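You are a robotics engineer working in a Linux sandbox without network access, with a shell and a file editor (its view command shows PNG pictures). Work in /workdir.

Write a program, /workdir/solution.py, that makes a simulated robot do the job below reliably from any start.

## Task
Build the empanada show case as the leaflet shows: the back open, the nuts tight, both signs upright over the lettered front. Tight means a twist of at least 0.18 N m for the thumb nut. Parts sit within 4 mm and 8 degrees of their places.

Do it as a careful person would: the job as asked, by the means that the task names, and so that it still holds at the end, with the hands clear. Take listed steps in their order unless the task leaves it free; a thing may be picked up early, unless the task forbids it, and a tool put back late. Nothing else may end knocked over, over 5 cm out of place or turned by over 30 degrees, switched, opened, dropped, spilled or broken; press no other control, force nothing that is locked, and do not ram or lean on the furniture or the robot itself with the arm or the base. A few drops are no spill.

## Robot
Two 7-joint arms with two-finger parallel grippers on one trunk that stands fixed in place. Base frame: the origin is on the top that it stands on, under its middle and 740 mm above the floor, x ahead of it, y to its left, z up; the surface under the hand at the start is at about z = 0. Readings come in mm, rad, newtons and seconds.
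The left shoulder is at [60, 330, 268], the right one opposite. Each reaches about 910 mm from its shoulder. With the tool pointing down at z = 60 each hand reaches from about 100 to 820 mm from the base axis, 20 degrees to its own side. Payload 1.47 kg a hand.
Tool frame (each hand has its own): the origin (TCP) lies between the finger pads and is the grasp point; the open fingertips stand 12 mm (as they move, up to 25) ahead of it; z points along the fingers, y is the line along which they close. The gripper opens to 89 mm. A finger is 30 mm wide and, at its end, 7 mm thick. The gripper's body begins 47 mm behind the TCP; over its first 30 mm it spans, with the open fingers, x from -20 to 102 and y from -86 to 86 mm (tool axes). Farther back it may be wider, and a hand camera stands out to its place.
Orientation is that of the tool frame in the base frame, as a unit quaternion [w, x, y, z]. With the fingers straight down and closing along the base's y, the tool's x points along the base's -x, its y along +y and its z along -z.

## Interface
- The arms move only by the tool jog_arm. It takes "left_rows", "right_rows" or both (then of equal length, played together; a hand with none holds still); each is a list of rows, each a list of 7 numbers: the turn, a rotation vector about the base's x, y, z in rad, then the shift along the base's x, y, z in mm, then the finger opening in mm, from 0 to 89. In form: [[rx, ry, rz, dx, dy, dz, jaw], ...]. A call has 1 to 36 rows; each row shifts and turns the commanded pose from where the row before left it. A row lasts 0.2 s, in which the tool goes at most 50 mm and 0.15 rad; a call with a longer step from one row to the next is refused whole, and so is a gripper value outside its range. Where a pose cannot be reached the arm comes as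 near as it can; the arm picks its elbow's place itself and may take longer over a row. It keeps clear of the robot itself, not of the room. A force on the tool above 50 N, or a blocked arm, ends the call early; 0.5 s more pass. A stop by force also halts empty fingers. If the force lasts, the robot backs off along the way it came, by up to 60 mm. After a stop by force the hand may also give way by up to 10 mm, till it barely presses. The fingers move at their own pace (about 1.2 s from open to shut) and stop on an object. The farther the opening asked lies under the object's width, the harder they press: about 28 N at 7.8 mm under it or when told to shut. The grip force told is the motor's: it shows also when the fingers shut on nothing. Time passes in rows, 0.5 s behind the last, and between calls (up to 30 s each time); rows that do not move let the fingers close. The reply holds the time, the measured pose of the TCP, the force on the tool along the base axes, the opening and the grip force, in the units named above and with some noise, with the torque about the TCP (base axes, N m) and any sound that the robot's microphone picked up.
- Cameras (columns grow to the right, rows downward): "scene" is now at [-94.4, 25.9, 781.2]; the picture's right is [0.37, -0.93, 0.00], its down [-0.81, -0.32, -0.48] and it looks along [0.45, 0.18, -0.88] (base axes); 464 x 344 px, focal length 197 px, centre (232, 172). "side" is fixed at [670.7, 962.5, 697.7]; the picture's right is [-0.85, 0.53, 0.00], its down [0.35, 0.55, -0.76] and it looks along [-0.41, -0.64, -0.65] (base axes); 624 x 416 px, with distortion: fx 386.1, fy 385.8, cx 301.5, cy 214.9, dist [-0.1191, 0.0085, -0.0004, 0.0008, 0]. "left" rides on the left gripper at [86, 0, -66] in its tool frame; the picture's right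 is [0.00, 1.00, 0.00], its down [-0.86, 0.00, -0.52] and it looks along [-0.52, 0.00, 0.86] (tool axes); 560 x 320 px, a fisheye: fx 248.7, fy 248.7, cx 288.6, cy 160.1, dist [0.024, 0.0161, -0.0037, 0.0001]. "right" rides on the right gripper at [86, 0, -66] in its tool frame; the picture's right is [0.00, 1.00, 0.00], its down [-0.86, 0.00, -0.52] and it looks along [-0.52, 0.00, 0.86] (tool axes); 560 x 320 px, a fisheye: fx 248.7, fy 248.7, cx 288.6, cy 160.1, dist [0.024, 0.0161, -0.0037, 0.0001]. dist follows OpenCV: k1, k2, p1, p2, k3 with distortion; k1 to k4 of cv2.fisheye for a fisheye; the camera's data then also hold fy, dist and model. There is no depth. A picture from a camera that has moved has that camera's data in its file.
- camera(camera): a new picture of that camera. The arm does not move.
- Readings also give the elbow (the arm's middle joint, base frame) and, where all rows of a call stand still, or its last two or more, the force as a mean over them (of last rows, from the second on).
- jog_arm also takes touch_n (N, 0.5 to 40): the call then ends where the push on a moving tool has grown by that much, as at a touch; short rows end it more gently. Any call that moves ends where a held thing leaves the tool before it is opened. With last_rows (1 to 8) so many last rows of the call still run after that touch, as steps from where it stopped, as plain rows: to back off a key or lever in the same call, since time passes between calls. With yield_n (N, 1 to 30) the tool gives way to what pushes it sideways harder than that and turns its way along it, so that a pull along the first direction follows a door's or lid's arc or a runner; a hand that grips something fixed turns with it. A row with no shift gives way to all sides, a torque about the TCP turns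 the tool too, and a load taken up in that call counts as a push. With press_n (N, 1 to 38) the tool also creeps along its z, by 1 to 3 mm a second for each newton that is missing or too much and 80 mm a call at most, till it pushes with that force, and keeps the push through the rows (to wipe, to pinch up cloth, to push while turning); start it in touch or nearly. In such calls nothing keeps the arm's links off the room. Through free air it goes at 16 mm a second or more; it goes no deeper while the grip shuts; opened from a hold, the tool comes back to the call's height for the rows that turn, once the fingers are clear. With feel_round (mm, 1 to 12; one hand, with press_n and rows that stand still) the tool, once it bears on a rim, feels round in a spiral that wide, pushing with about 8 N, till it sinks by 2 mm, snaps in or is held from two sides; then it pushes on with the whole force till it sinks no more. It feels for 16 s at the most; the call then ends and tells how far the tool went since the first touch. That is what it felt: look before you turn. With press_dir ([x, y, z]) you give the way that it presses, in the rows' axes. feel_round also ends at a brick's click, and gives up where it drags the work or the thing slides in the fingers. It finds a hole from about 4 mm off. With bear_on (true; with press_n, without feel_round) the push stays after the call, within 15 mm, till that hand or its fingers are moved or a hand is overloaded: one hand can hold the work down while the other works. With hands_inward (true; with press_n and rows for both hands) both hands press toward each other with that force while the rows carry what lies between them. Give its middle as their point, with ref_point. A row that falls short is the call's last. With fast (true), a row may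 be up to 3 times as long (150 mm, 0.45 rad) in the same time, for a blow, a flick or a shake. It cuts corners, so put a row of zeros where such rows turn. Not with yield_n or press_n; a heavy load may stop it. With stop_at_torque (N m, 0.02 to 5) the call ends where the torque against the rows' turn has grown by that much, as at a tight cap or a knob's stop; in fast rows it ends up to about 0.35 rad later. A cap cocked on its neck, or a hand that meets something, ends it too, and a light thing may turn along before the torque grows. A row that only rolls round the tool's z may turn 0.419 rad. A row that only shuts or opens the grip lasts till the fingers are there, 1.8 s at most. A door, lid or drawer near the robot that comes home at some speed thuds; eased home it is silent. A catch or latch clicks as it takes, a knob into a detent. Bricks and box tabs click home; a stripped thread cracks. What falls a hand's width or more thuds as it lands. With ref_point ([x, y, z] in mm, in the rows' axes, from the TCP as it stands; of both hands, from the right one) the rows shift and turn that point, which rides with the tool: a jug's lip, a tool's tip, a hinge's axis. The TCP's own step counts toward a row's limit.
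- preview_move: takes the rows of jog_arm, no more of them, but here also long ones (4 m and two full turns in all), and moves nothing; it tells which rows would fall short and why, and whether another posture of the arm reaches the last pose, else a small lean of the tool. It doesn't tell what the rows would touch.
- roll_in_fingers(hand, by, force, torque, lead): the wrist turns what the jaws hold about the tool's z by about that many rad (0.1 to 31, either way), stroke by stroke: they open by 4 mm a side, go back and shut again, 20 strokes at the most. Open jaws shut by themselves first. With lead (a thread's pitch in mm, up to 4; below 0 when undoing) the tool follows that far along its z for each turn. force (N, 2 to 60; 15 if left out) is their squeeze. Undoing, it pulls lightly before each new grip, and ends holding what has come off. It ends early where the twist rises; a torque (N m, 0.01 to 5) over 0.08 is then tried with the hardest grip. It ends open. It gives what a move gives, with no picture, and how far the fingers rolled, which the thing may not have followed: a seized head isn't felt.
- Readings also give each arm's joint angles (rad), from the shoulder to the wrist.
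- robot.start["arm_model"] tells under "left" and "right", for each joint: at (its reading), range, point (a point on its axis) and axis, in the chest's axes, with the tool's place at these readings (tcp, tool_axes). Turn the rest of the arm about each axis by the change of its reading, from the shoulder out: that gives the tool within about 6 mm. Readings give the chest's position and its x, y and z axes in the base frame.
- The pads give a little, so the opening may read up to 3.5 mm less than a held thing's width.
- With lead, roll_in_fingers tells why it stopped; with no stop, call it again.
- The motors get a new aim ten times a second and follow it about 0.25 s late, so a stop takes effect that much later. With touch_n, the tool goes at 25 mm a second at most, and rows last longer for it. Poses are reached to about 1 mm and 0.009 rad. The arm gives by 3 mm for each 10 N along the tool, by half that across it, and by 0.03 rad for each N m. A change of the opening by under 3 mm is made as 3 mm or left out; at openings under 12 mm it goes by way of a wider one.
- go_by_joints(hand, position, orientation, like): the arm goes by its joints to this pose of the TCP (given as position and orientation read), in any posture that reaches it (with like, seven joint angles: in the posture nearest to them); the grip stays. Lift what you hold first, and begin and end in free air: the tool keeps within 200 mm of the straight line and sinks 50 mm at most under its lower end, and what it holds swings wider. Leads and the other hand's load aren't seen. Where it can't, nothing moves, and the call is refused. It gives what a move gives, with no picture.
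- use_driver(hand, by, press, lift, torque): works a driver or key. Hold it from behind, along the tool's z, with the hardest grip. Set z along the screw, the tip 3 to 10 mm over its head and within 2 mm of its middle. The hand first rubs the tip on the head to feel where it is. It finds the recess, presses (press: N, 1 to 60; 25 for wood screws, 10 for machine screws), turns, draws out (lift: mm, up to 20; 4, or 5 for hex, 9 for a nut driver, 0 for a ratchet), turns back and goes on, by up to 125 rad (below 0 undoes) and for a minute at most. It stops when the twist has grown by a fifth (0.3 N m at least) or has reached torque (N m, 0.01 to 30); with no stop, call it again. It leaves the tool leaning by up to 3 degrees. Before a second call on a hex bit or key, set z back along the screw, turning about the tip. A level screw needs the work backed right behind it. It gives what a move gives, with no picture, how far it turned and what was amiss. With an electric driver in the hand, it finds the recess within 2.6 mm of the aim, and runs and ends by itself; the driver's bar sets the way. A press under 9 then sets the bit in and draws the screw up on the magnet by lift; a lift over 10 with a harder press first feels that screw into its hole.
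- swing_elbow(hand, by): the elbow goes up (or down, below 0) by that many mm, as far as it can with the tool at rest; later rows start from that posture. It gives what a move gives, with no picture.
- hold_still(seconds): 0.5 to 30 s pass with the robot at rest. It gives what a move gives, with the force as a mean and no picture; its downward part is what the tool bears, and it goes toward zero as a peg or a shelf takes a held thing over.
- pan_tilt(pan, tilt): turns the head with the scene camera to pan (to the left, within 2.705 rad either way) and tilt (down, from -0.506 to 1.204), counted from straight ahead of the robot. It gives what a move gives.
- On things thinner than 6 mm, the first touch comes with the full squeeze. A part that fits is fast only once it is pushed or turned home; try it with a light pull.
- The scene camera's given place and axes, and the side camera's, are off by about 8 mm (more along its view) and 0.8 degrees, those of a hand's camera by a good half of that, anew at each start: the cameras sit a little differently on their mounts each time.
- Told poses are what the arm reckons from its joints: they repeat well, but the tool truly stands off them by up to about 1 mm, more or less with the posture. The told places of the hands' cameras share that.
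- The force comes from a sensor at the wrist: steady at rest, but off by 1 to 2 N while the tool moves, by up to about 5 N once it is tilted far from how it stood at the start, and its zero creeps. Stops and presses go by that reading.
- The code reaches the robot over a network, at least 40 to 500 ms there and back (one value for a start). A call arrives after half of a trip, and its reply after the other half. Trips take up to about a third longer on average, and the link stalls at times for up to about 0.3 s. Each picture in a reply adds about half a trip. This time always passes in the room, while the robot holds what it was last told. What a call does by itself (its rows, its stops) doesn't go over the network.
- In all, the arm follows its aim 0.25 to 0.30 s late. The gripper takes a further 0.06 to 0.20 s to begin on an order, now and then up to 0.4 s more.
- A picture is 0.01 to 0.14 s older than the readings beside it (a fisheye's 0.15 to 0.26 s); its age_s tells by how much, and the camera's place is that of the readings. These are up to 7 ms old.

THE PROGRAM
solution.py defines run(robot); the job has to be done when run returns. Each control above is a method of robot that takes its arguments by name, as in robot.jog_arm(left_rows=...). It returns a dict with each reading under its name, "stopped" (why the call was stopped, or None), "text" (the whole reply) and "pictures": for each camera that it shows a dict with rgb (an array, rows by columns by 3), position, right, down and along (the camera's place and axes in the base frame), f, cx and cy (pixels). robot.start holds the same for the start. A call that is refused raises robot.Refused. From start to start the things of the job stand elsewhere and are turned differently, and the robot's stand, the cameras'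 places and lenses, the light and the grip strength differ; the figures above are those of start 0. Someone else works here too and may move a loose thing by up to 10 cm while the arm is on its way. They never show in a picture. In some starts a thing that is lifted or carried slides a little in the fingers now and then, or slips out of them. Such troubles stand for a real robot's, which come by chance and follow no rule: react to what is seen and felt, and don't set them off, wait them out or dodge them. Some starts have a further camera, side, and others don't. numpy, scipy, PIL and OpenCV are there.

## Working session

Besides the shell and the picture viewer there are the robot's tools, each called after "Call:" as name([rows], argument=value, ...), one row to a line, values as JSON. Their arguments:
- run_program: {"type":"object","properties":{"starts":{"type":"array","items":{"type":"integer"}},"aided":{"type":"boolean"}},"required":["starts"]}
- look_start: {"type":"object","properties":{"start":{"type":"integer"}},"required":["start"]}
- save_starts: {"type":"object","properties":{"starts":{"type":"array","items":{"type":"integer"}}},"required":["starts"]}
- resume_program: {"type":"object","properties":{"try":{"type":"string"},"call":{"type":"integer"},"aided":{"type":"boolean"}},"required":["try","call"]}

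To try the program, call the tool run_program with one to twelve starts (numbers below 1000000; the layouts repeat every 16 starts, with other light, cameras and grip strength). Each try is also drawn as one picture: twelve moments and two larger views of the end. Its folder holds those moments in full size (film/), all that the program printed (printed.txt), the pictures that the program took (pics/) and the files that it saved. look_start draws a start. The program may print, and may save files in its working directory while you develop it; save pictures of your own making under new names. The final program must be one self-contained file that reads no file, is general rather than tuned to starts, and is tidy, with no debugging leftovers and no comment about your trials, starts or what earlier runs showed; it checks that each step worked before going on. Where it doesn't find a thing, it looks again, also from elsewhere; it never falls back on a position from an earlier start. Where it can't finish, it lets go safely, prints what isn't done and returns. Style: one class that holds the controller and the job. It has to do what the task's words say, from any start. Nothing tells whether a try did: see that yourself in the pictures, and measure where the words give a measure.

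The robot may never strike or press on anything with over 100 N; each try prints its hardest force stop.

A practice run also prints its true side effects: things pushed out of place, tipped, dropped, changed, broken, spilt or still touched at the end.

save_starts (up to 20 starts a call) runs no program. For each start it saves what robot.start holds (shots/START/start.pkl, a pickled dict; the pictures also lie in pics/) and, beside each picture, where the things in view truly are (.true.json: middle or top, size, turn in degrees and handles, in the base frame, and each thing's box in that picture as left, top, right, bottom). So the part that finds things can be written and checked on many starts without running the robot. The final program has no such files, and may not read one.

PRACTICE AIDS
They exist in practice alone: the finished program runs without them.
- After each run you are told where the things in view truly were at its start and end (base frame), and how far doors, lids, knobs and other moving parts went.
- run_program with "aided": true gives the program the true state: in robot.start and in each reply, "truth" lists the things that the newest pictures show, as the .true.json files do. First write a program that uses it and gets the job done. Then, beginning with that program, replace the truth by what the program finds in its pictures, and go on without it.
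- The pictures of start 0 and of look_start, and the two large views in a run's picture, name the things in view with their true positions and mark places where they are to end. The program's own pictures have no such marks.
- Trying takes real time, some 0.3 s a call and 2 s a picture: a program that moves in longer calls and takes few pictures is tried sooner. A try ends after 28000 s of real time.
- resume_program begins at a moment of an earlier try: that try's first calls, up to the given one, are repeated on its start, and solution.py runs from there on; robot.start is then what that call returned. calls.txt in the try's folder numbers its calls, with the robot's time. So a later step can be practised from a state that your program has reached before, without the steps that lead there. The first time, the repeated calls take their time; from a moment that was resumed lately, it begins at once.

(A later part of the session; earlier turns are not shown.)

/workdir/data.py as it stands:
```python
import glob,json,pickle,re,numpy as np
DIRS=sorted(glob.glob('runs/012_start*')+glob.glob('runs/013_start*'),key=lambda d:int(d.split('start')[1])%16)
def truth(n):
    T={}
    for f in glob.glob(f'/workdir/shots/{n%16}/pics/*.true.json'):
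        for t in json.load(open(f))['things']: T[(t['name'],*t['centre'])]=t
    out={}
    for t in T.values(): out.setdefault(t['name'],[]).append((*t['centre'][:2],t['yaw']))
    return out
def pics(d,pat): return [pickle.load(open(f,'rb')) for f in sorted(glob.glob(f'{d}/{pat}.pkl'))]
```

```bash
cd /workdir && ./lg runs/033_start82/log.txt | awk '$1>545 && $1<585' | cut -c1-230; echo ....; ./lg runs/033_start86/log.txt | awk '$1>470 && $1<500' | cut -c1-230
```

```text
 551.4 19 [335.3 127.6 184.6] case[103.7 -63.3] tw165 w 25.2 F [-3.2 -2.7 1.3] T [-0.09,0.09,0.02]
 555.3 15 {'stop_at_torque': 0.1} [335.4 128.3 183.2] case[103. -63.1] tw-165 w 25.2 F [-2.9 -3.8 0.4] T [-0.05,0.09,0.0]
 562.1 19 [335.2 127.6 184.3] case[103.7 -63.4] tw165 w 25.2 F [-3.4 -2.7 1.3] T [-0.14,0.19,0.03]
 565.1 15 {'stop_at_torque': 0.1} [335.4 128.1 183.3] case[103.2 -63.1] tw-42 w 25.2 F [-1.1 0.3 1.1] T [-0.02,0.08,-0.06] stop 11: the torque grew by the amount asked
 569.8 14 [335.4 127.5 184.6] case[103.8 -63.2] tw166 w 25.2 F [-3.7 -2.5 1.3] T [-0.07,0.1,0.0]
 572.3 25 {'stop_at_torque': 0.24} [335.4 127.4 184.5] case[103.9 -63.2] tw157 w 25.2 F [0.1 0. 0.9] T [-0.06,0.12,-0.04] stop 5: the torque grew by the amount asked
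 574.1 TORQUE 0.03 grip 23.0
 576.1 6 [335.2 127.5 184.5] case[103.8 -63.4] tw143 w 26.0 F [0.3 0.1 0.6] T [-0.05,0.11,0.22]
 576.1 SLIP 0.22
 578.2 6 [335.1 127.4 184.4] case[103.9 -63.5] tw127 w 25.5 F [0.4 0.3 0.5] T [-0.06,0.06,0.06]
 578.2 SLIP 0.06
 579.7 1 [335.1 127.4 184.4] case[103.9 -63.5] tw127 w 45.5 F [0.4 0.4 0.3] T [-0.05,0.06,-0.01]
 581.2 3 [335.8 127.5 214.4] case[103.8 -62.8] tw127 w 45.5 F [0.8 0.5 0.4] T [-0.06,0.12,-0.01]
 582.7 3 [336.3 128.2 315.3] case[103.2 -62.2] tw127 w 45.5 F [0.3 0.3 0.4] T [-0.05,0.05,-0.01]
 584.0 fit#119 base v45 q0.84 [387.7 235. ] d [1.4 -1.6 -0.1] vs truth [-1.3 1. -84. ] -0.1 z0 tilt 0/0
 584.0 fit#120 nut v45 q0.82 [334.9 127.6] d [0.5 0.1] vs truth [77.9 -234.4 154.5] 0.0 z0 tilt 0/0
 584.0 ===== nut [-102. -62.]
 584.0 take nut [255.6 362.1 0. ] slant 0 
....
 470.8 15 {'stop_at_torque': 0.1} [329.2 114.4 184.7] case[101.7 -62.5] tw-165 w 25.2 F [0.7 2.9 0.1] T [-0.09,-0.02,0.02]
 477.5 19 [329.4 114.3 185.2] case[101.8 -62.3] tw165 w 25.2 F [-0.4 3.6 2.9] T [-0.03,0.03,0.01]
 480.2 15 {'stop_at_torque': 0.1} [329.4 114. 184.7] case[102.1 -62.4] tw-36 w 25.2 F [0.6 -1.3 0.3] T [-0.05,-0.02,-0.04] stop 11: the torque grew by the amount asked
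 484.6 13 [329.3 114.7 183.8] case[101.4 -62.4] tw165 w 25.7 F [1.5 2.1 0. ] T [-0.08,-0.07,0.03]
 490.8 25 {'stop_at_torque': 0.24} [329.5 114.3 183.7] case[101.8 -62.2] tw122 w 25.2 F [0.1 0.2 0.2] T [-0.08,0.0,-0.06] stop 19: the torque grew by the amount asked
 492.3 TORQUE -0.02 grip 27.9
 494.1 6 [329.7 114.8 183.6] case[101.4 -61.9] tw108 w 26.0 F [-0.3 0.5 1. ] T [-0.02,0.02,0.18]
 494.1 SLIP 0.18
 495.9 6 [329.7 114.6 183.6] case[101.6 -62. ] tw92 w 25.2 F [0.1 0.2 0. ] T [-0.07,-0.01,0.16]
 495.9 SLIP 0.16
 497.1 1 [329.7 114.6 183.5] case[101.6 -62. ] tw92 w 46.4 F [-0.1 0.4 0.3] T [-0.06,-0.01,0.01]
 498.3 3 [329. 115. 214.1] case[101.1 -62.6] tw92 w 46.4 F [-0.3 0.4 0. ] T [-0.07,-0.04,0.01]
 499.5 3 [329.4 114.7 314.4] case[101.4 -62.3] tw92 w 46.4 F [0. 0.3 -0.3] T [-0.05,0.01,0.0]
```

```bash
cd /workdir && ./lg runs/033_start83/log.txt | awk '$1>173 && $1<187' | cut -c1-260 | head -70
```

```text
 173.8 7 [384.5 -101. 315.2] tw83 w 45.5 F [0.2 0.2 -0.1] T [-0.03,0.03,-0.01]
 173.8 take nut [157.5 322.5 0. ] slant 0 
 184.6 go_b [238.2 344.4 315. ] tw10 w 45.5 F [0. 0.2 -0.2] T [-0.04,0.03,0.01]
 184.6 prev 24 [238.2 344.4 315. ] tw10 w 45.5 F [0. 0.2 -0.2] T [-0.04,0.03,0.01] left hand would fall short: row 6,7,8,9,10,11,12,13,14,15,16,17 (row 6: the arm would meet the robot's body; short by 9.0 mm and 0.0 rad; another posture of the arm reaches the 
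 185.8 go_b [239.9 345.2 314.9] tw10 w 45.5 F [0.1 0.3 0. ] T [-0.05,0.02,0.01]
 185.8 prev 24 [239.9 345.2 314.9] tw10 w 45.5 F [0.1 0.3 0. ] T [-0.05,0.02,0.01] left hand would fall short: row 6,7,8,9,10,11,12,13,14,15,16,17,18 (row 6: the arm would meet the robot's body; short by 22.0 mm and 0.0 rad; another posture of the arm reaches 
 185.8 prev 34 [239.9 345.2 314.9] tw10 w 45.5 F [0.1 0.3 0. ] T [-0.05,0.02,0.01] left hand would fall short: row 16,17,18,19,20,21,22,23,24,25,26,27,28 (row 16: the arm would meet the robot's body; short by 18.0 mm and 0.0 rad; another posture of the arm rea
 185.8 prev 34 [239.9 345.2 314.9] tw10 w 45.5 F [0.1 0.3 0. ] T [-0.05,0.02,0.01] left hand would fall short: row 15,16,17,18,19,20,21,22,23,24,25,26,27,28 (row 15: the arm would meet the robot's body; short by 6.0 mm and 0.0 rad; another posture of the arm r
 185.8 prev 34 [239.9 345.2 314.9] tw10 w 45.5 F [0.1 0.3 0. ] T [-0.05,0.02,0.01] left hand would fall short: row 16,17,18,19,20,21,22,23,24,25,26,27,28 (row 16: the arm would meet the robot's body; short by 20.0 mm and 0.0 rad; another posture of the arm rea
 185.8 prev 34 [239.9 345.2 314.9] tw10 w 45.5 F [0.1 0.3 0. ] T [-0.05,0.02,0.01] left hand would fall short: row 15,16,17,18,19,20,21,22,23,24,25,26,27,28 (row 15: the arm would meet the robot's body; short by 15.0 mm and 0.0 rad; another posture of the arm 
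 185.8 prev 34 [239.9 345.2 314.9] tw10 w 45.5 F [0.1 0.3 0. ] T [-0.05,0.02,0.01] left hand would fall short: row 16,17,18,19,20,21,22,23,24,25,26,27 (row 16: the arm would meet the robot's body; short by 10.0 mm and 0.0 rad; another posture of the arm reache
 185.8 prev 34 [239.9 345.2 314.9] tw10 w 45.5 F [0.1 0.3 0. ] T [-0.05,0.02,0.01] left hand would fall short: row 16,17,18,19,20,21,22,23,24,25,26,27,28 (row 16: the arm would meet the robot's body; short by 23.0 mm and 0.0 rad; another posture of the arm rea
 185.8 prev 34 [239.9 345.2 314.9] tw10 w 45.5 F [0.1 0.3 0. ] T [-0.05,0.02,0.01] left hand would fall short: row 15,16,17,18,19,20,21,22,23,24,25,26,27,28,29 (row 15: the arm would meet the robot's body; short by 26.0 mm and 0.0 rad; another posture of the a
 185.8 prev 34 [239.9 345.2 314.9] tw10 w 45.5 F [0.1 0.3 0. ] T [-0.05,0.02,0.01] left hand would fall short: row 15,16,17,18,19,20,21,22,23,24,25,26,27,28,29 (row 15: the arm would meet the robot's body; short by 21.0 mm and 0.0 rad; another posture of the a
 185.8 prev 34 [239.9 345.2 314.9] tw10 w 45.5 F [0.1 0.3 0. ] T [-0.05,0.02,0.01] left hand would fall short: row 15,16,17,18,19,20,21,22,23,24,25,26,27,28,29 (row 15: the arm would meet the robot's body; short by 21.0 mm and 0.0 rad; another posture of the a
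 185.8 prev 34 [239.9 345.2 314.9] tw10 w 45.5 F [0.1 0.3 0. ] T [-0.05,0.02,0.01] left hand would fall short: row 15,16,17,18,19,20,21,22,23,24,25,26,27,28,29 (row 15: the arm would meet the robot's body; short by 23.0 mm and 0.0 rad; another posture of the a
 185.8 prev 34 [239.9 345.2 314.9] tw10 w 45.5 F [0.1 0.3 0. ] T [-0.05,0.02,0.01] left hand would fall short: row 15,16,17,18,19,20,21,22,23,24,25,26,27,28,29 (row 15: the arm would meet the robot's body; short by 30.0 mm and 0.0 rad; another posture of the a
 185.8 prev 34 [239.9 345.2 314.9] tw10 w 45.5 F [0.1 0.3 0. ] T [-0.05,0.02,0.01] left hand would fall short: row 15,16,17,18,19,20,21,22,23,24,25,26,27,28 (row 15: the arm would meet the robot's body; short by 15.0 mm and 0.0 rad; another posture of the arm 
 185.8 prev 34 [239.9 345.2 314.9] tw10 w 45.5 F [0.1 0.3 0. ] T [-0.05,0.02,0.01] left hand would fall short: row 15,16,17,18,19,20,21,22,23,24,25,26,27,28,29 (row 15: the arm would meet the robot's body; short by 37.0 mm and 0.0 rad; another posture of the a
 185.8 prev 34 [239.9 345.2 314.9] tw10 w 45.5 F [0.1 0.3 0. ] T [-0.05,0.02,0.01] left hand would fall short: row 15,16,17,18,19,20,21,22,23,24,25,26,27,28 (row 15: the arm would meet the robot's body; short by 17.0 mm and 0.0 rad; another posture of the arm 
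 185.8 prev 34 [239.9 345.2 314.9] tw10 w 45.5 F [0.1 0.3 0. ] T [-0.05,0.02,0.01] left hand would fall short: row 15,16,17,18,19,20,21,22,23,24,25,26,27,28 (row 15: the arm would meet the robot's body; short by 8.0 mm and 0.0 rad; another posture of the arm r
 185.8 prev 34 [239.9 345.2 314.9] tw10 w 45.5 F [0.1 0.3 0. ] T [-0.05,0.02,0.01] left hand would fall short: row 15,16,17,18,19,20,21,22,23,24,25,26,27,28,29 (row 15: the arm would meet the robot's body; short by 31.0 mm and 0.0 rad; another posture of the a
 185.8 prev 34 [239.9 345.2 314.9] tw10 w 45.5 F [0.1 0.3 0. ] T [-0.05,0.02,0.01] left hand would fall short: row 15,16,17,18,19,20,21,22,23,24,25,26,27,28,29 (row 15: the arm would meet the robot's body; short by 31.0 mm and 0.0 rad; another posture of the a
 185.8 prev 34 [239.9 345.2 314.9] tw10 w 45.5 F [0.1 0.3 0. ] T [-0.05,0.02,0.01] left hand would fall short: row 15,16,17,18,19,20,21,22,23,24,25,26,27,28,29 (row 15: the arm would meet the robot's body; short by 29.0 mm and 0.0 rad; another posture of the a
 185.8 prev 34 [239.9 345.2 314.9] tw10 w 45.5 F [0.1 0.3 0. ] T [-0.05,0.02,0.01] left hand would fall short: row 15,16,17,18,19,20,21,22,23,24,25,26,27,28,29 (row 15: the arm would meet the robot's body; short by 30.0 mm and 0.0 rad; another posture of the a
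 185.8 prev 34 [239.9 345.2 314.9] tw10 w 45.5 F [0.1 0.3 0. ] T [-0.05,0.02,0.01] left hand would fall short: row 15,16,17,18,19,20,21,22,23,24,25,26,27,28,29 (row 15: the arm would meet the robot's body; short by 34.0 mm and 0.0 rad; another posture of the a
 185.8 prev 34 [239.9 345.2 314.9] tw10 w 45.5 F [0.1 0.3 0. ] T [-0.05,0.02,0.01] left hand would fall short: row 15,16,17,18,19,20,21,22,23,24,25,26,27,28,29 (row 15: the arm would meet the robot's body; short by 34.0 mm and 0.0 rad; another posture of the a
 185.8 prev 34 [239.9 345.2 314.9] tw10 w 45.5 F [0.1 0.3 0. ] T [-0.05,0.02,0.01] left hand would fall short: row 15,16,17,18,19,20,21,22,23,24,25,26,27,28,29 (row 15: the arm would meet the robot's body; short by 44.0 mm and 0.0 rad; another posture of the a
 185.8 prev 34 [239.9 345.2 314.9] tw10 w 45.5 F [0.1 0.3 0. ] T [-0.05,0.02,0.01] left hand would fall short: row 15,16,17,18,19,20,21,22,23,24,25,26,27,28,29 (row 15: the arm would meet the robot's body; short by 26.0 mm and 0.0 rad; another posture of the a
 185.8 prev 34 [239.9 345.2 314.9] tw10 w 45.5 F [0.1 0.3 0. ] T [-0.05,0.02,0.01] left hand would fall short: row 15,16,17,18,19,20,21,22,23,24,25,26,27,28,29 (row 15: the arm would meet the robot's body; short by 48.0 mm and 0.0 rad; another posture of the a
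 185.8 prev 34 [239.9 345.2 314.9] tw10 w 45.5 F [0.1 0.3 0. ] T [-0.05,0.02,0.01] left hand would fall short: row 15,16,17,18,19,20,21,22,23,24,25,26,27,28,29 (row 15: the arm would meet the robot's body; short by 34.0 mm and 0.0 rad; another posture of the a
 185.8 prev 34 [239.9 345.2 314.9] tw10 w 45.5 F [0.1 0.3 0. ] T [-0.05,0.02,0.01] left hand would fall short: row 15,16,17,18,19,20,21,22,23,24,25,26,27,28,29 (row 15: the arm would meet the robot's body; short by 35.0 mm and 0.0 rad; another posture of the a
 185.8 prev 34 [239.9 345.2 314.9] tw10 w 45.5 F [0.1 0.3 0. ] T [-0.05,0.02,0.01] left hand would fall short: row 17 (row 17: the arm would meet the robot's body; short by 6.0 mm and 0.0 rad; another posture of the arm reaches the last pose)
 185.8 prev 34 [239.9 345.2 314.9] tw10 w 45.5 F [0.1 0.3 0. ] T [-0.05,0.02,0.01] left hand would fall short: row 15,16,17,18,19,20,21,22,23,24,25,26,27,28,29 (row 15: the arm would meet the robot's body; short by 35.0 mm and 0.0 rad; another posture of the a
 185.8 prev 34 [239.9 345.2 314.9] tw10 w 45.5 F [0.1 0.3 0. ] T [-0.05,0.02,0.01] left hand would fall short: row 15,16,17,18,19,20,21,22,23,24,25,26,27,28,29 (row 15: the arm would meet the robot's body; short by 25.0 mm and 0.0 rad; another posture of the a
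 185.8 prev 34 [239.9 345.2 314.9] tw10 w 45.5 F [0.1 0.3 0. ] T [-0.05,0.02,0.01] left hand would fall short: row 15,16,17,18,19,20,21,22,23,24,25,26,27,28,29 (row 15: the arm would meet the robot's body; short by 34.0 mm and 0.0 rad; another posture of the a
 185.8 prev 34 [239.9 345.2 314.9] tw10 w 45.5 F [0.1 0.3 0. ] T [-0.05,0.02,0.01] left hand would fall short: row 17,18,19,20,21,22,23,24,25,26,27 (row 17: the arm would meet the robot's body; short by 12.0 mm and 0.0 rad; another posture of the arm reaches t
 185.8 prev 34 [239.9 345.2 314.9] tw10 w 45.5 F [0.1 0.3 0. ] T [-0.05,0.02,0.01] left hand would fall short: row 17,18,19,20,21,22,23,24,25,26,27 (row 17: the arm would meet the robot's body; short by 12.0 mm and 0.0 rad; another posture of the arm reaches t
 185.8 prev 34 [239.9 345.2 314.9] tw10 w 45.5 F [0.1 0.3 0. ] T [-0.05,0.02,0.01] left hand would fall short: row 16,17,18,19,20,21,22,23,24,25,26,27,28 (row 16: the arm would meet the robot's body; short by 20.0 mm and 0.0 rad; another posture of the arm rea
 185.8 prev 34 [239.9 345.2 314.9] tw10 w 45.5 F [0.1 0.3 0. ] T [-0.05,0.02,0.01] left hand would fall short: row 16,17,18,19,20,21,22,23,24,25,26,27,28 (row 16: the arm would meet the robot's body; short by 16.0 mm and 0.0 rad; another posture of the arm rea
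 185.8 prev 34 [239.9 345.2 314.9] tw10 w 45.5 F [0.1 0.3 0. ] T [-0.05,0.02,0.01] left hand would fall short: row 27 (row 27: the arm would meet the robot's body; short by 6.0 mm and 0.0 rad; another posture of the arm reaches the last pose)
 185.8 prev 34 [239.9 345.2 314.9] tw10 w 45.5 F [0.1 0.3 0. ] T [-0.05,0.02,0.01] left hand would fall short: row 15,16,17,18,19,20,21,22,23,24,25,26,27,28,29 (row 15: the arm would meet the robot's body; short by 46.0 mm and 0.0 rad; another posture of the a
 185.8 prev 34 [239.9 345.2 314.9] tw10 w 45.5 F [0.1 0.3 0. ] T [-0.05,0.02,0.01] left hand would fall short: row 16,17,18,19,20,21,22,23,24,25,26,27,28 (row 16: the arm would meet the robot's body; short by 14.0 mm and 0.0 rad; another posture of the arm rea
 185.8 prev 34 [239.9 345.2 314.9] tw10 w 45.5 F [0.1 0.3 0. ] T [-0.05,0.02,0.01] left hand would fall short: row 15,16,17,18,19,20,21,22,23,24,25,26,27,28,29 (row 15: the arm would meet the robot's body; short by 35.0 mm and 0.0 rad; another posture of the a
 185.8 prev 34 [239.9 345.2 314.9] tw10 w 45.5 F [0.1 0.3 0. ] T [-0.05,0.02,0.01] left hand would fall short: row 15,16,17,18,19,20,21,22,23,24,25,26,27,28,29 (row 15: the arm would meet the robot's body; short by 35.0 mm and 0.0 rad; another posture of the a
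 185.8 prev 34 [239.9 345.2 314.9] tw10 w 45.5 F [0.1 0.3 0. ] T [-0.05,0.02,0.01] left hand would fall short: row 15,16,17,18,19,20,21,22,23,24,25,26,27,28,29 (row 15: the arm would meet the robot's body; short by 36.0 mm and 0.0 rad; another posture of the a
 185.8 prev 34 [239.9 345.2 314.9] tw10 w 45.5 F [0.1 0.3 0. ] T [-0.05,0.02,0.01] left hand would fall short: row 15,16,17,18,19,20,21,22,23,24,25,26,27,28,29 (row 15: the arm would meet the robot's body; short by 37.0 mm and 0.0 rad; another posture of the a
 185.8 prev 34 [239.9 345.2 314.9] tw10 w 45.5 F [0.1 0.3 0. ] T [-0.05,0.02,0.01] left hand would fall short: row 15,16,17,18,19,20,21,22,23,24,25,26,27,28,29 (row 15: the arm would meet the robot's body; short by 39.0 mm and 0.0 rad; another posture of the a
 185.8 prev 34 [239.9 345.2 314.9] tw10 w 45.5 F [0.1 0.3 0. ] T [-0.05,0.02,0.01] left hand would fall short: row 15,16,17,18,19,20,21,22,23,24,25,26,27,28,29 (row 15: the arm would meet the robot's body; short by 47.0 mm and 0.0 rad; another posture of the a
 185.8 prev 34 [239.9 345.2 314.9] tw10 w 45.5 F [0.1 0.3 0. ] T [-0.05,0.02,0.01] left hand would fall short: row 15,16,17,18,19,20,21,22,23,24,25,26,27,28,29 (row 15: the arm would meet the robot's body; short by 46.0 mm and 0.0 rad; another posture of the a
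 185.8 prev 34 [239.9 345.2 314.9] tw10 w 45.5 F [0.1 0.3 0. ] T [-0.05,0.02,0.01] left hand would fall short: row 15,16,17,18,19,20,21,22,23,24,25,26,27,28,29 (row 15: the arm would meet the robot's body; short by 40.0 mm and 0.0 rad; another posture of the a
 185.8 prev 34 [239.9 345.2 314.9] tw10 w 45.5 F [0.1 0.3 0. ] T [-0.05,0.02,0.01] left hand would fall short: row 15,16,17,18,19,20,21,22,23,24,25,26,27,28,29 (row 15: the arm would meet the robot's body; short by 42.0 mm and 0.0 rad; another posture of the a
 185.8 prev 34 [239.9 345.2 314.9] tw10 w 45.5 F [0.1 0.3 0. ] T [-0.05,0.02,0.01] left hand would fall short: row 15,16,17,18,19,20,21,22,23,24,25,26,27,28,29 (row 15: the arm would meet the robot's body; short by 53.0 mm and 0.0 rad; another posture of the a
 185.8 prev 34 [239.9 345.2 314.9] tw10 w 45.5 F [0.1 0.3 0. ] T [-0.05,0.02,0.01] left hand would fall short: row 15,16,17,18,19,20,21,22,23,24,25,26,27,28,29 (row 15: the arm would meet the robot's body; short by 52.0 mm and 0.0 rad; another posture of the a
 185.8 prev 34 [239.9 345.2 314.9] tw10 w 45.5 F [0.1 0.3 0. ] T [-0.05,0.02,0.01] left hand would fall short: row 14,15,16,17,18,19,20,21,22,23,24,25,26,27,28,29,30 (row 14: the arm would meet the robot's body; short by 26.0 mm and 0.0 rad; another posture of
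 185.8 prev 34 [239.9 345.2 314.9] tw10 w 45.5 F [0.1 0.3 0. ] T [-0.05,0.02,0.01] left hand would fall short: row 15,16,17,18,19,20,21,22,23,24,25,26,27,28,29 (row 15: the arm would meet the robot's body; short by 36.0 mm and 0.0 rad; another posture of the a
 185.8 prev 34 [239.9 345.2 314.9] tw10 w 45.5 F [0.1 0.3 0. ] T [-0.05,0.02,0.01] left hand would fall short: row 14,15,16,17,18,19,20,21,22,23,24,25,26,27,28,29 (row 14: the arm would meet the robot's body; short by 7.0 mm and 0.0 rad; another posture of the
 185.8 prev 34 [239.9 345.2 314.9] tw10 w 45.5 F [0.1 0.3 0. ] T [-0.05,0.02,0.01] left hand would fall short: row 14,15,16,17,18,19,20,21,22,23,24,25,26,27,28,29,30 (row 14: the arm would meet the robot's body; short by 30.0 mm and 0.0 rad; another posture of
 185.8 prev 34 [239.9 345.2 314.9] tw10 w 45.5 F [0.1 0.3 0. ] T [-0.05,0.02,0.01] left hand would fall short: row 15,16,17,18,19,20,21,22,23,24,25,26,27,28,29 (row 15: the arm would meet the robot's body; short by 39.0 mm and 0.0 rad; another posture of the a
 185.8 prev 34 [239.9 345.2 314.9] tw10 w 45.5 F [0.1 0.3 0. ] T [-0.05,0.02,0.01] left hand would fall short: row 15,16,17,18,19,20,21,22,23,24,25,26,27,28,29 (row 15: the arm would meet the robot's body; short by 47.0 mm and 0.0 rad; another posture of the a
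 185.8 prev 34 [239.9 345.2 314.9] tw10 w 45.5 F [0.1 0.3 0. ] T [-0.05,0.02,0.01] left hand would fall short: row 14,15,16,17,18,19,20,21,22,23,24,25,26,27,28,29,30 (row 14: the arm would meet the robot's body; short by 33.0 mm and 0.0 rad; another posture of
 185.8 prev 34 [239.9 345.2 314.9] tw10 w 45.5 F [0.1 0.3 0. ] T [-0.05,0.02,0.01] left hand would fall short: row 15,16,17,18,19,20,21,22,23,24,25,26,27,28,29 (row 15: the arm would meet the robot's body; short by 39.0 mm and 0.0 rad; another posture of the a
 185.8 prev 34 [239.9 345.2 314.9] tw10 w 45.5 F [0.1 0.3 0. ] T [-0.05,0.02,0.01] left hand would fall short: row 15,16,17,18,19,20,21,22,23,24,25,26,27,28,29 (row 15: the arm would meet the robot's body; short by 72.0 mm and 0.0 rad; another posture of the a
 185.8 prev 34 [239.9 345.2 314.9] tw10 w 45.5 F [0.1 0.3 0. ] T [-0.05,0.02,0.01] left hand would fall short: row 15,16,17,18,19,20,21,22,23,24,25,26,27,28,29 (row 15: the arm would meet the robot's body; short by 71.0 mm and 0.0 rad; another posture of the a
 185.8 PRINT nut: the hand finds no way to the nut
```

```bash
cd /workdir && cat off.py; cat t3.py; ./lg runs/029_start3/log.txt | grep -v prev | awk '/take nut/{c++} c>=1' | grep -E "take|chose|PRINT" | head -20; ls runs/033_start83 | head -20
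```

```text
import os; os.environ["OPENBLAS_NUM_THREADS"]="1"
import sys,time; sys.path.insert(0,'/workdir')
exec(''.join(open('/workdir/src/%s.py'%n).read() for n in ('a_head','b_move','b_see','c_find','c_hand','c_job')))
from data import *
from eng import save
np.set_printoptions(precision=2,suppress=True,linewidth=220)
START=pickle.load(open('/workdir/shots/0/start.pkl','rb'))
def mk(): return Builder(SimpleNamespace(start=START))
def dv(s,p):
    T=pose(*p['tool'][0]); T[:3,:3]=p['tool'][1]; return s.develop(p,T,p['width'])
def six(T): return np.r_[T[:3,3],np.degrees(Rotation.from_matrix(T[:3,:3]).as_rotvec())]
def xyw(T): return np.r_[T[:2,3],heading(T)]
def draw(s,v,items,sc=2,crop=None):
    im=cv2.resize(np.clip(v.rgb*(0.7+0.4*v.free[...,None]),0,255).astype(np.uint8),None,fx=sc,fy=sc,interpolation=cv2.INTER_CUBIC); c=np.array(im.shape[1::-1])/2
    for kind,T in items:
        p=s.probe(v,kind,T,2)
        if not len(p.points): continue
        o,f=s.peaks(p); c=((p.pixels.min(0)+p.pixels.max(0))/2+.5)*sc
        for u,oo,ff in zip(p.pixels,o,f): cv2.circle(im,tuple(int(round(a)) for a in (u+.5)*sc-.5),1,(0,255,0) if ff and abs(oo)<1 else (255,0,255),-1)
    if crop: im=cv2.getRectSubPix(im,(crop,crop),tuple(map(float,c)))
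    return im[::-1,::-1].copy()
class Run:
    def __init__(r,d):
        r.d=glob.glob('/workdir/runs/'+d)[0]; r.views,r.fits=pickle.load(open(r.d+'/log.pkl','rb')); r.s=mk(); r.s.mount=r.fits[-1]['mount']; r.s.white=r.fits[-1]['white']
    def view(r,i,mask=False):
        m=r.views[i]; v=r.s.develop(dict(m['lens'],rgb=cv2.imread(r.d+'/v%03d.png'%i)[:,:,::-1]),m['tool'],m['width']); v.index=i
        if mask and m['held']: r.s.mask_held(v,*m['held'])
        return v
    def refit(r,k,**o):
        f={**r.fits[k],**o}; return r.s.fit(f.get('parts',f['kind']),f['guess'],[r.view(i,f['frame'] is None) for i in f['views']],f['doubt'],f['frame'])
    def show(r,k,sc=2,crop=None,again=False,which=-1):
        f=r.fits[k]; w,q=r.refit(k) if again else (f['where'],f['q'])
        im=draw(r.s,r.view(f['views'][which],f['frame'] is None),[(f.get('parts',f['kind']),w)],sc,crop); cv2.putText(im,'%s #%d %s %.2f'%(r.d.split('start')[1],k,f['kind'],q),(4,14),0,.5,(0,255,255),1); return im
def terr(r,f,w):
    from types import SimpleNamespace as N
    NAMES = {'roof': 'show case roof', 'tray': 'warming tray', 'tea light': 'tea light', 'nut': 'thumb nut', 'post': 'slotted post','base': 'show case base', 'black sign': 'black flavour sign', 'yellow sign': 'yellow flavour sign','long pane': 'long pane', 'short pane': 'short pane'}
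    T=[t for i in f['views'] for t in r.views[i]['truth'] if t['name']==NAMES.get(f['kind'])]
    if not T: return None
    t=min(T,key=lambda t:norm(t['centre'][:2]-w[:2,3])); return np.r_[w[:2,3]-t['centre'][:2],(heading(w)-t['yaw']+45)%90-45]
def resid(r,k,w=None):
    f=r.fits[k]; w=r.refit(k)[0] if w is None else w; out=[]
    for i in f['views']:
        p=r.s.probe(r.view(i,f['frame'] is None),f.get('parts',f['kind']),w,3); o,fo=r.s.peaks(p)
        if len(o): out.append(np.c_[at(inv(w),p.points),o,fo,p.contrast.max(1),norm(p.points-p.view.told[:3,3],axis=1)/250])
    return np.vstack(out)
def state(r,k):
    S=pickle.load(open(r.d+'/states.pkl','rb'))
    if k is None: return S
    x=S[k]; s=r.s; s.case=x['case']; s.loose=[Thing(*t) for t in x['loose']]; s.built=[Thing(*t) for t in x['built']]; s.mount=x['mount']
    return x['kind'],[r.view(i) for i in x['views']],x['area']
from off import *
s=mk(); s.case=pose(374,225,yaw=-81)
s.loose=[Thing('nut',pose(157.7,322)),Thing('nut',pose(135,270)),Thing('nut',pose(240,145)),Thing('pane rack',pose(176,535,yaw=-99)),Thing('sign rack',pose(152,104.5,yaw=-67)),Thing('short pane',pose(169,490,8,yaw=-99),1),Thing('long pane',pose(221,528,8,yaw=-99),1)]
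s.aim=pose(355,-54,315,yaw=-67)@DOWN
n=s.loose[0]; g=s.grasps(n); print([len(x) for x in g])
R=s.ranked(g[0],46,n); print(len(R))
for k,t in enumerate(R[:70]):
    p=at(t,hand_points(46)); print(k,t[:3,3],'sl %.0f tw %.0f room %.0f berth %.0f strain %.0f'%(slant(t),s.polar(t)[3],s.room(p,n),s.berth(p).min(),s.strain(t)))
calls.txt
film
film.png
log.pkl
log.txt
pics
printed.txt
solution.py
states.pkl
v000.png
v001.png
v002.png
v003.png
v004.png
v005.png
v006.png
v007.png
v008.png
v009.png
v010.png
```

```bash
cd /workdir && python3 t3.py | head -36 | cut -c1-100; ls runs | grep -E "start(3|19|35|51|67)$"; for d in runs/029_start3 runs/031_start3 runs/032_start3; do echo $d; ./lg $d/log.txt | grep -v " prev " | grep -E "take|chose|PRINT" | head -12 | cut -c1-140; done
```

```text
[312]
95
0 [166.48 324.35  31.12] sl 28 tw 18 room 3 berth 5 strain 12
1 [163.08 323.44  31.15] sl 30 tw 19 room 1 berth 1 strain 7
2 [165.57 317.46  31.12] sl 28 tw -23 room 1 berth 2 strain 14
3 [162.53 319.21  31.15] sl 30 tw -24 room 2 berth -2 strain 9
4 [159.58 321.5   30.8 ] sl 22 tw -10 room 4 berth 4 strain 42
5 [165.57 326.54  31.12] sl 28 tw 32 room 10 berth -3 strain 19
6 [165.77 313.93  28.83] sl 54 tw 144 room 2 berth -3 strain 4
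7 [159.65 322.    30.8 ] sl 22 tw 5 room -1 berth 6 strain 42
8 [164.13 315.57  31.12] sl 28 tw -37 room 3 berth -5 strain 23
9 [162.53 324.79  31.15] sl 30 tw 33 room 7 berth -6 strain 14
10 [164.13 315.57  31.12] sl 28 tw 143 room 3 berth -5 strain 25
11 [159.58 322.5   30.8 ] sl 22 tw 19 room 4 berth -1 strain 44
12 [160.65 310.98  28.83] sl 54 tw 116 room 6 berth -7 strain 0
13 [162.7  317.    30.62] sl 42 tw 142 room 3 berth -6 strain 2
14 [159.53 315.17  30.62] sl 42 tw 113 room 11 berth -9 strain 0
15 [163.4  312.12  28.83] sl 54 tw 130 room 4 berth -7 strain 0
16 [161.64 318.06  31.15] sl 30 tw -38 room 3 berth -8 strain 18
17 [161.64 318.06  31.15] sl 30 tw 142 room 3 berth -8 strain 19
18 [161.23 315.88  30.62] sl 42 tw 128 room 6 berth -9 strain 0
19 [163.82 325.53  30.62] sl 42 tw -148 room 10 berth -6 strain 8
20 [159.39 321.03  30.8 ] sl 22 tw -25 room 4 berth -3 strain 46
21 [164.13 328.43  31.12] sl 28 tw 46 room 4 berth -8 strain 30
22 [157.7  310.59  28.83] sl 54 tw 101 room 10 berth -12 strain 0
23 [164.13 328.43  31.12] sl 28 tw -134 room 4 berth -8 strain 30
24 [162.53 324.79  31.15] sl 30 tw -147 room 7 berth -10 strain 21
25 [155.16 322.68  29.57] sl 12 tw -11 room 6 berth 2 strain 91
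26 [162.24 314.13  31.12] sl 28 tw 129 room 4 berth -9 strain 35
27 [165.57 326.54  31.12] sl 28 tw -148 room 10 berth -10 strain 27
28 [161.64 325.94  31.15] sl 30 tw 47 room 3 berth -11 strain 25
29 [162.24 314.13  31.12] sl 28 tw -51 room 4 berth -9 strain 35
30 [168.72 324.95  28.83] sl 54 tw -162 room -0 berth 4 strain 22
31 [164.77 322.    30.62] sl 42 tw -176 room 1 berth 1 strain 76
32 [161.64 325.94  31.15] sl 30 tw -133 room 3 berth -11 strain 25
33 [163.82 318.47  30.62] sl 42 tw 156 room 1 berth -2 strain 16
012_start3
014_start3
018_start51
028_start51
029_start3
030_start67
031_start3
031_start51
031_start67
032_start3
runs/029_start3
 105.7 chose [160.4 190.4 31.2] slant 22 twist -6 room 7 berth 82 strain 0
 127.5 chose [301.6 -60.7 31.2] slant 22 twist 88 room 12 berth 187 strain 0
 149.8 chose [210.1 305. 30.4] slant 32 twist -66 room 5 berth 24 strain 0
 170.6 chose [234.9 136.7 30.2] slant 32 twist -72 room 2 berth 56 strain 0
 192.7 chose [165.1 325.3 31. ] slant 26 twist 18 room 4 berth 4 strain 21
 214.3 chose [308.1 562.2 30.9] slant 26 twist -28 room 12 berth 235 strain 0
 237.3 chose [142.8 264. 30.4] slant 32 twist -6 room 11 berth 13 strain 0
 259.9 chose [330. -170. 30.4] slant 32 twist 152 room 1 berth 132 strain 12
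 274.9 PRINT nuts [(array([300. ,-61.6]),5),(array([240. ,145.6]),10),(array([300.,560.]),4),(array([330.,-180.]),17)]
runs/031_start3
 0.0 PRINT shoulder [59.9 329.9 268.1]
 10.0 PRINT (157.5,322) left 0 z532 ##....#... sl 26 tw 18
 16.3 PRINT (157.5,322) left -0.7 z473 ##....#... sl 26 tw 18
 22.2 PRINT (157.5,322) left -1.3 z395 ##....#... sl 26 tw 18
 31.0 PRINT (157.5,322) left 0.7 z303 ##....#... sl 26 tw 18
 36.8 PRINT (157.5,322) left 1.3 z401 ##....#... sl 26 tw 18
 49.9 PRINT (157.5,322) right 0 z536 .......... sl 32 tw -125
runs/032_start3
 7.1 PRINT jaw 36
 12.9 PRINT Traceback (most recent call last):
```

View /workdir/runs/033_start83/film.png

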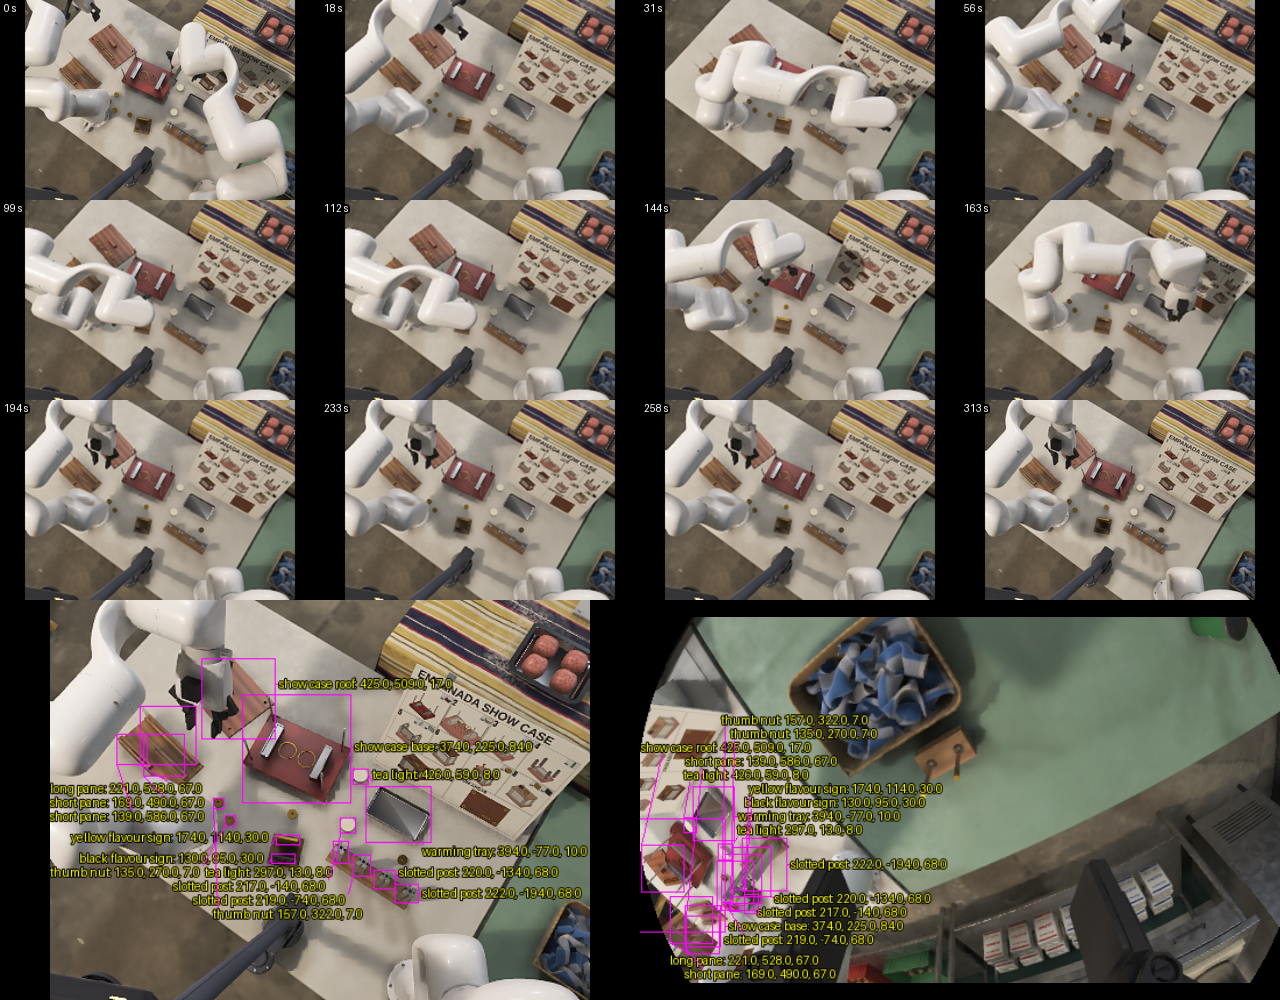

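```bash
cd /workdir && grep -A7 "def reachable" bak/030/src/b_move.py; for d in runs/030_start67 runs/028_start51; do echo $d; ./lg $d/log.txt | grep -v " prev " | grep -E "take nut|chose|PRINT|reach" | head -24 | cut -c1-250; done; ./lg runs/029_start3/log.txt | awk '$1>185 && $1<205' | cut -c1-160
```

```text
    def reachable(self, stops, path=()):
        """Tells whether the tool can follow a path and then go straight to each of some poses."""
        starts = [[self.aim, *path][-1], *stops]
        path = [*path, *(between(a, b, k / 8) for a, b in zip(starts, stops) for k in range(1, 9))]
        rows = self.rows(path, itertools.repeat(self.jaw))
        return 'every row is in reach' in self.call('preview_move', **{f'{self.hand}_rows': rows})['text']

    def go_over(self, tools, opening, ignore=None, lift=0):
runs/030_start67
 76.9 take nut [160.1 190.9 0. ] slant 0 
 114.0 chose [159.6 189.1 31.2] slant 22 twist 130 room 13 berth 58 strain 0
 136.7 chose [238.8 144.9 31.4] slant 22 twist 76 room 24 berth 92 strain 0
 148.8 take nut [208.3 313.3 0. ] slant 0 
 165.7 chose [210.8 303.8 30.4] slant 32 twist 115 room 5 berth 24 strain 0
 192.8 chose [305. -141.8 30.4] slant 32 twist -57 room 10 berth 110 strain 0
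 205.1 take nut [157.7 322. 0. ] slant 0 
 227.3 PRINT nut: the hand finds no way to the nut
 257.0 take nut [157.7 322. 0. ] slant 0 
 275.1 PRINT nut: the hand finds no way to the nut
 304.9 take nut [157.7 322. 0. ] slant 0 
 324.1 PRINT nut: the hand finds no way to the nut
 353.7 take nut [157.7 322. 0. ] slant 0 
 369.2 PRINT nut: the hand finds no way to the nut
 398.3 take nut [157.7 322. 0. ] slant 0 
 416.9 PRINT nut: the hand finds no way to the nut
 446.1 take nut [157.7 322. 0. ] slant 0 
 465.2 PRINT nut: the hand finds no way to the nut
 465.2 PRINT Traceback (most recent call last):
runs/028_start51
 112.2 chose [427.7 59.4 31. ] slant 0 twist -39 room 18 strain 0
 132.4 chose [370.6 253.1 58. ] slant 0 twist -68 room 10 strain 0
 154.8 chose [298. 13.2 31. ] slant 0 twist -142 room 11 strain 0
 175.7 chose [379.1 197.8 58. ] slant 0 twist -59 room 10 strain 0
 197.9 chose [394.6 -77.2 16.5] slant 0 twist -35 room 64 strain 0
 214.7 PRINT tray: the tray left the fingers
 286.8 chose [397.8 -78.5 16.5] slant 0 twist 144 room 64 strain 0
 306.4 chose [374.6 225.5 69.5] slant 0 twist 117 room 25 strain 0
 335.5 chose [161.4 189.4 31.2] slant 22 twist -6 room 8 strain 0
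 356.3 chose [329.7 -3. 31.4] slant 22 twist -54 room 19 strain 0
 380.1 chose [211.3 308.8 30.7] slant 30 twist -52 room 4 strain 0
 403.4 chose [331.4 -85.2 30.7] slant 30 twist 132 room 14 strain 0
 432.2 chose [159.8 321.8 31.2] slant 22 twist -10 room 5 strain 21
 441.5 5 t5 [166.6 319.3 50.5] tw-9 w 46.4 F [0.3 0.7 -0.5] T [-0.06,0.07,0.03] left hand out of reach,approached as far as the arm can: row 2 (row 2: the arm would meet the robot's body; short by 5.0 mm and 0.0 rad)
 441.5 PRINT nut: the arm could not reach
 513.5 chose [159.9 321.8 31.2] slant 22 twist -10 room 5 strain 21
 522.9 5 t5 [166.8 319.6 51.2] tw-9 w 46.4 F [-0.2 1. -0.9] T [-0.14,0.02,0.04] left hand out of reach,approached as far as the arm can: row 2 (row 2: the arm would meet the robot's body; short by 5.0 mm and 0.0 rad)
 522.9 PRINT nut: the arm could not reach
 602.6 chose [160.1 321.7 31.2] slant 22 twist -10 room 5 strain 21
 611.9 5 t5 [166.9 319.8 50.9] tw-10 w 46.4 F [0.3 0.3 -1. ] T [-0.02,0.09,0.0] left hand out of reach,approached as far as the arm can: row 2 (row 2: the arm would meet the robot's body; short by 5.0 mm and 0.0 rad)
 611.9 PRINT nut: the arm could not reach
 689.4 chose [160.1 321.8 31.2] slant 22 twist -10 room 5 strain 21
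 698.8 5 t5 [166.8 320.2 52.2] tw-10 w 46.4 F [0. 0.5 -0.7] T [-0.06,0.03,0.02] left hand out of reach,approached as far as the arm can: row 2 (row 2: the arm would meet the robot's body; short by 5.0 mm and 0.0 rad)
 698.8 PRINT nut: the arm could not reach
 185.2 8 [147. -17.8 315. ] tw-44 w 46.1 F [0.3 0.1 0.5] T [-0.08,0.02,0.02]
 192.7 go_b [298.6 361.5 315.1] tw8 w 46.1 F [0.4 -0.5 0. ] T [0.09,0.08,-0.04]
 192.7 chose [165.1 325.3 31. ] slant 26 twist 18 room 4 berth 4 strain 21
 194.4 fit#55 nut v17 q0.82 [157.3 323.4] d [0.1 0.2] vs truth [0.3 1.4] 0.0 z0 tilt 0
 197.7 8 [175.1 328.2 52.2] tw16 w 46.1 F [0.3 -0.3 0.2] T [0.06,0.04,-0.02]
 199.0 fit#56 nut v18 q0.73 [156.2 322.5] d [-1.1 -0.9] vs truth [-0.8 0.5] 0.0 z0 tilt 0
 200.8 1 [175. 327.3 52.6] tw16 w 46.1 F [0.4 -0.2 0.5] T [0.06,0.04,-0.02]
 204.2 5 t5 [164.2 324.7 30.5] tw18 w 46.1 F [0.4 -0.5 0.5] T [0.1,0.03,-0.04]
```

```bash
cd /workdir && ./lg runs/033_start90/log.txt | awk '/===== nut/{c++} c>=1' | grep -v " prev " | head -42 | cut -c1-200
```

```text
 353.9 ===== nut [102. -62.]
 353.9 take nut [250.7 264.4 0. ] slant 0 
 365.1 go_b [228.5 183.3 314.7] tw116 w 45.5 F [0. 0.1 0.5] T [-0.05,0.0,0.0]
 365.1 chose [248.4 255.7 31.1] slant 28 twist 97 room 14 berth 63 strain 0
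 366.4 fit#95 nut v37 q1.00 [250.6 264. ] d [-0.1 -0.4] vs truth [-0.4 -2. -0.5] 0.0 z0 tilt 0/0
 368.8 7 [244.6 244.1 52.5] tw100 w 45.5 F [0. -0.4 0.5] T [-0.01,-0.02,0.0]
 369.9 fit#96 nut v38 q0.94 [250.9 264.3] d [0.3 0.2] vs truth [-0.1 -1.7 -0.5] 0.0 z0 tilt 0/0
 369.9 fit#97 nut v38 q0.59 [250.9 263.8] d [0.4 -0.2] vs truth [-0.1 -2.2 -0.5] 0.0 z0 tilt 0/180
 371.1 1 [245.5 244.4 52.5] tw100 w 45.5 F [-0.3 -0.2 0.4] T [-0.02,-0.04,-0.02]
 372.7 5 t5 [248.1 255.1 30.7] tw97 w 45.5 F [-0.2 0.2 0.5] T [-0.09,-0.04,-0.03]
 374.8 1 [248.1 255. 30.9] tw97 w 25.2 F [-0.2 0.3 0.8] T [-0.09,-0.01,-0.01]
 376.3 4 [245.5 245.8 50.8] tw99 w 25.2 F [-0.1 0.3 0.1] T [-0.08,-0.01,-0.01]
 378.4 7 [225.3 172.1 314.8] tw118 w 25.2 F [-0.1 0. 0.2] T [-0.08,0.0,0.0]
 378.4 stand nut 
 384.4 15 [230.1 -148.9 314.9] tw55 w 25.2 F [-0.6 -0.4 -0.8] T [0.07,-0.12,0.05]
 384.4 chose [230.7 -147.9 30.8] slant 28 twist 55 room 25 berth 37 strain 0
 386.5 6 [229.4 -149. 76. ] tw56 w 25.2 F [-0.5 -0.5 -0.5] T [0.07,-0.06,0.06]
 389.9 17 t2 [229.7 -149.2 30.7] tw56 w 25.2 F [-0.5 -0.7 -0.1] T [0.07,-0.07,0.07] stop 14: TOUCH
 391.5 1 [230.6 -148.9 30.6] tw55 w 46.5 F [-0.4 -0.3 -0.5] T [0.04,-0.09,0.06]
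 392.8 3 [216.4 -144.4 57.2] tw57 w 46.5 F [-0.5 -0.6 -0.5] T [0.09,-0.1,0.08]
 394.9 7 [143.5 -124.5 313.8] tw65 w 46.5 F [-0.3 -0.2 -0.6] T [0.02,-0.08,0.05]
 394.9 take nut [240. -150.4 0. ] slant 0 
 396.9 go_b [239.4 -150.5 315.3] tw70 w 46.5 F [0.2 -0.8 0.3] T [0.11,0.02,-0.01]
 396.9 chose [240. -150.4 28.5] slant 0 twist 69 room 31 berth 59 strain 0
 398.2 fit#98 nut v39 q1.00 [241.1 -152.6] d [1.1 -2.2] vs truth [0.1 -0.6 -0.5] 0.0 z0 tilt 0/0
 400.5 7 [241.6 -152.7 53.6] tw69 w 46.5 F [0.3 -0.6 0.4] T [0.09,0.05,0.01]
 401.6 fit#99 nut v40 q0.12 [243.8 -156.1] d [2.7 -3.5] vs truth [35.8 89.9 -0.5] 0.0 z0 tilt 0/0
 401.6 fit#100 nut v40 q0.05 [246.7 -150.1] d [5.6 2.5] vs truth [38.7 95.9 -0.5] 0.0 z0 tilt 0/180
 401.6 PRINT nut: the nut is not where it was
 402.8 1 [241.2 -152.5 53.2] tw69 w 46.5 F [0.3 -0.8 0.5] T [0.1,0.04,-0.01]
 404.8 7 [241.5 -152.1 315.2] tw69 w 46.5 F [0.6 -0.8 0.2] T [0.11,0.08,-0.01]
 404.8 survey nut v41
 407.9 go_b [399.9 560.2 369.9] tw-34 w 46.5 F [-0.1 -0.4 0.2] T [0.07,-0.02,0.01]
 411.6 go_b [299.4 399.7 370.1] tw-106 w 46.5 F [0.3 -1. 0.1] T [0.16,0.03,-0.02]
 416.3 go_b [399.5 299.8 370. ] case[-129.8 -15.4] tw5 w 46.5 F [-0.2 -0.5 -0.2] T [0.07,-0.05,0.02]
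 420.9 go_b [299.9 200.1 369.3] case[-13.4 -94.9] tw119 w 46.5 F [0.1 -0.4 0.4] T [0.03,0.01,0.01]
 423.9 go_b [219.3 -20.6 370.1] tw156 w 46.5 F [0. -0.2 0.6] T [0.01,-0.03,-0.01]
 428.0 go_b [299.6 -169.8 370. ] tw65 w 46.5 F [-0.1 -0.5 0.1] T [0.07,-0.02,0.03]
 430.9 go_b [379.8 0.1 369.6] tw46 w 46.5 F [0.1 -0.3 0. ] T [0.06,0.0,0.01]
 432.1 fit#101 base v47 q0.82 [390.5 169. ] d [0.3 -0. -0. ] vs truth [0.5 -2. -84. ] 0.3 z0 tilt 0/0
 432.1 stock tray[421. -173.] tea light[270. -40.] tea light[612. -340.] nut[178. 288.] nut[159. 139.] nut[190. 210.] nut[208. -247.] long pane short pane short pane yellow sign black sign
 432.1 take nut [189.6 209.9 0. ] slant 0 
```

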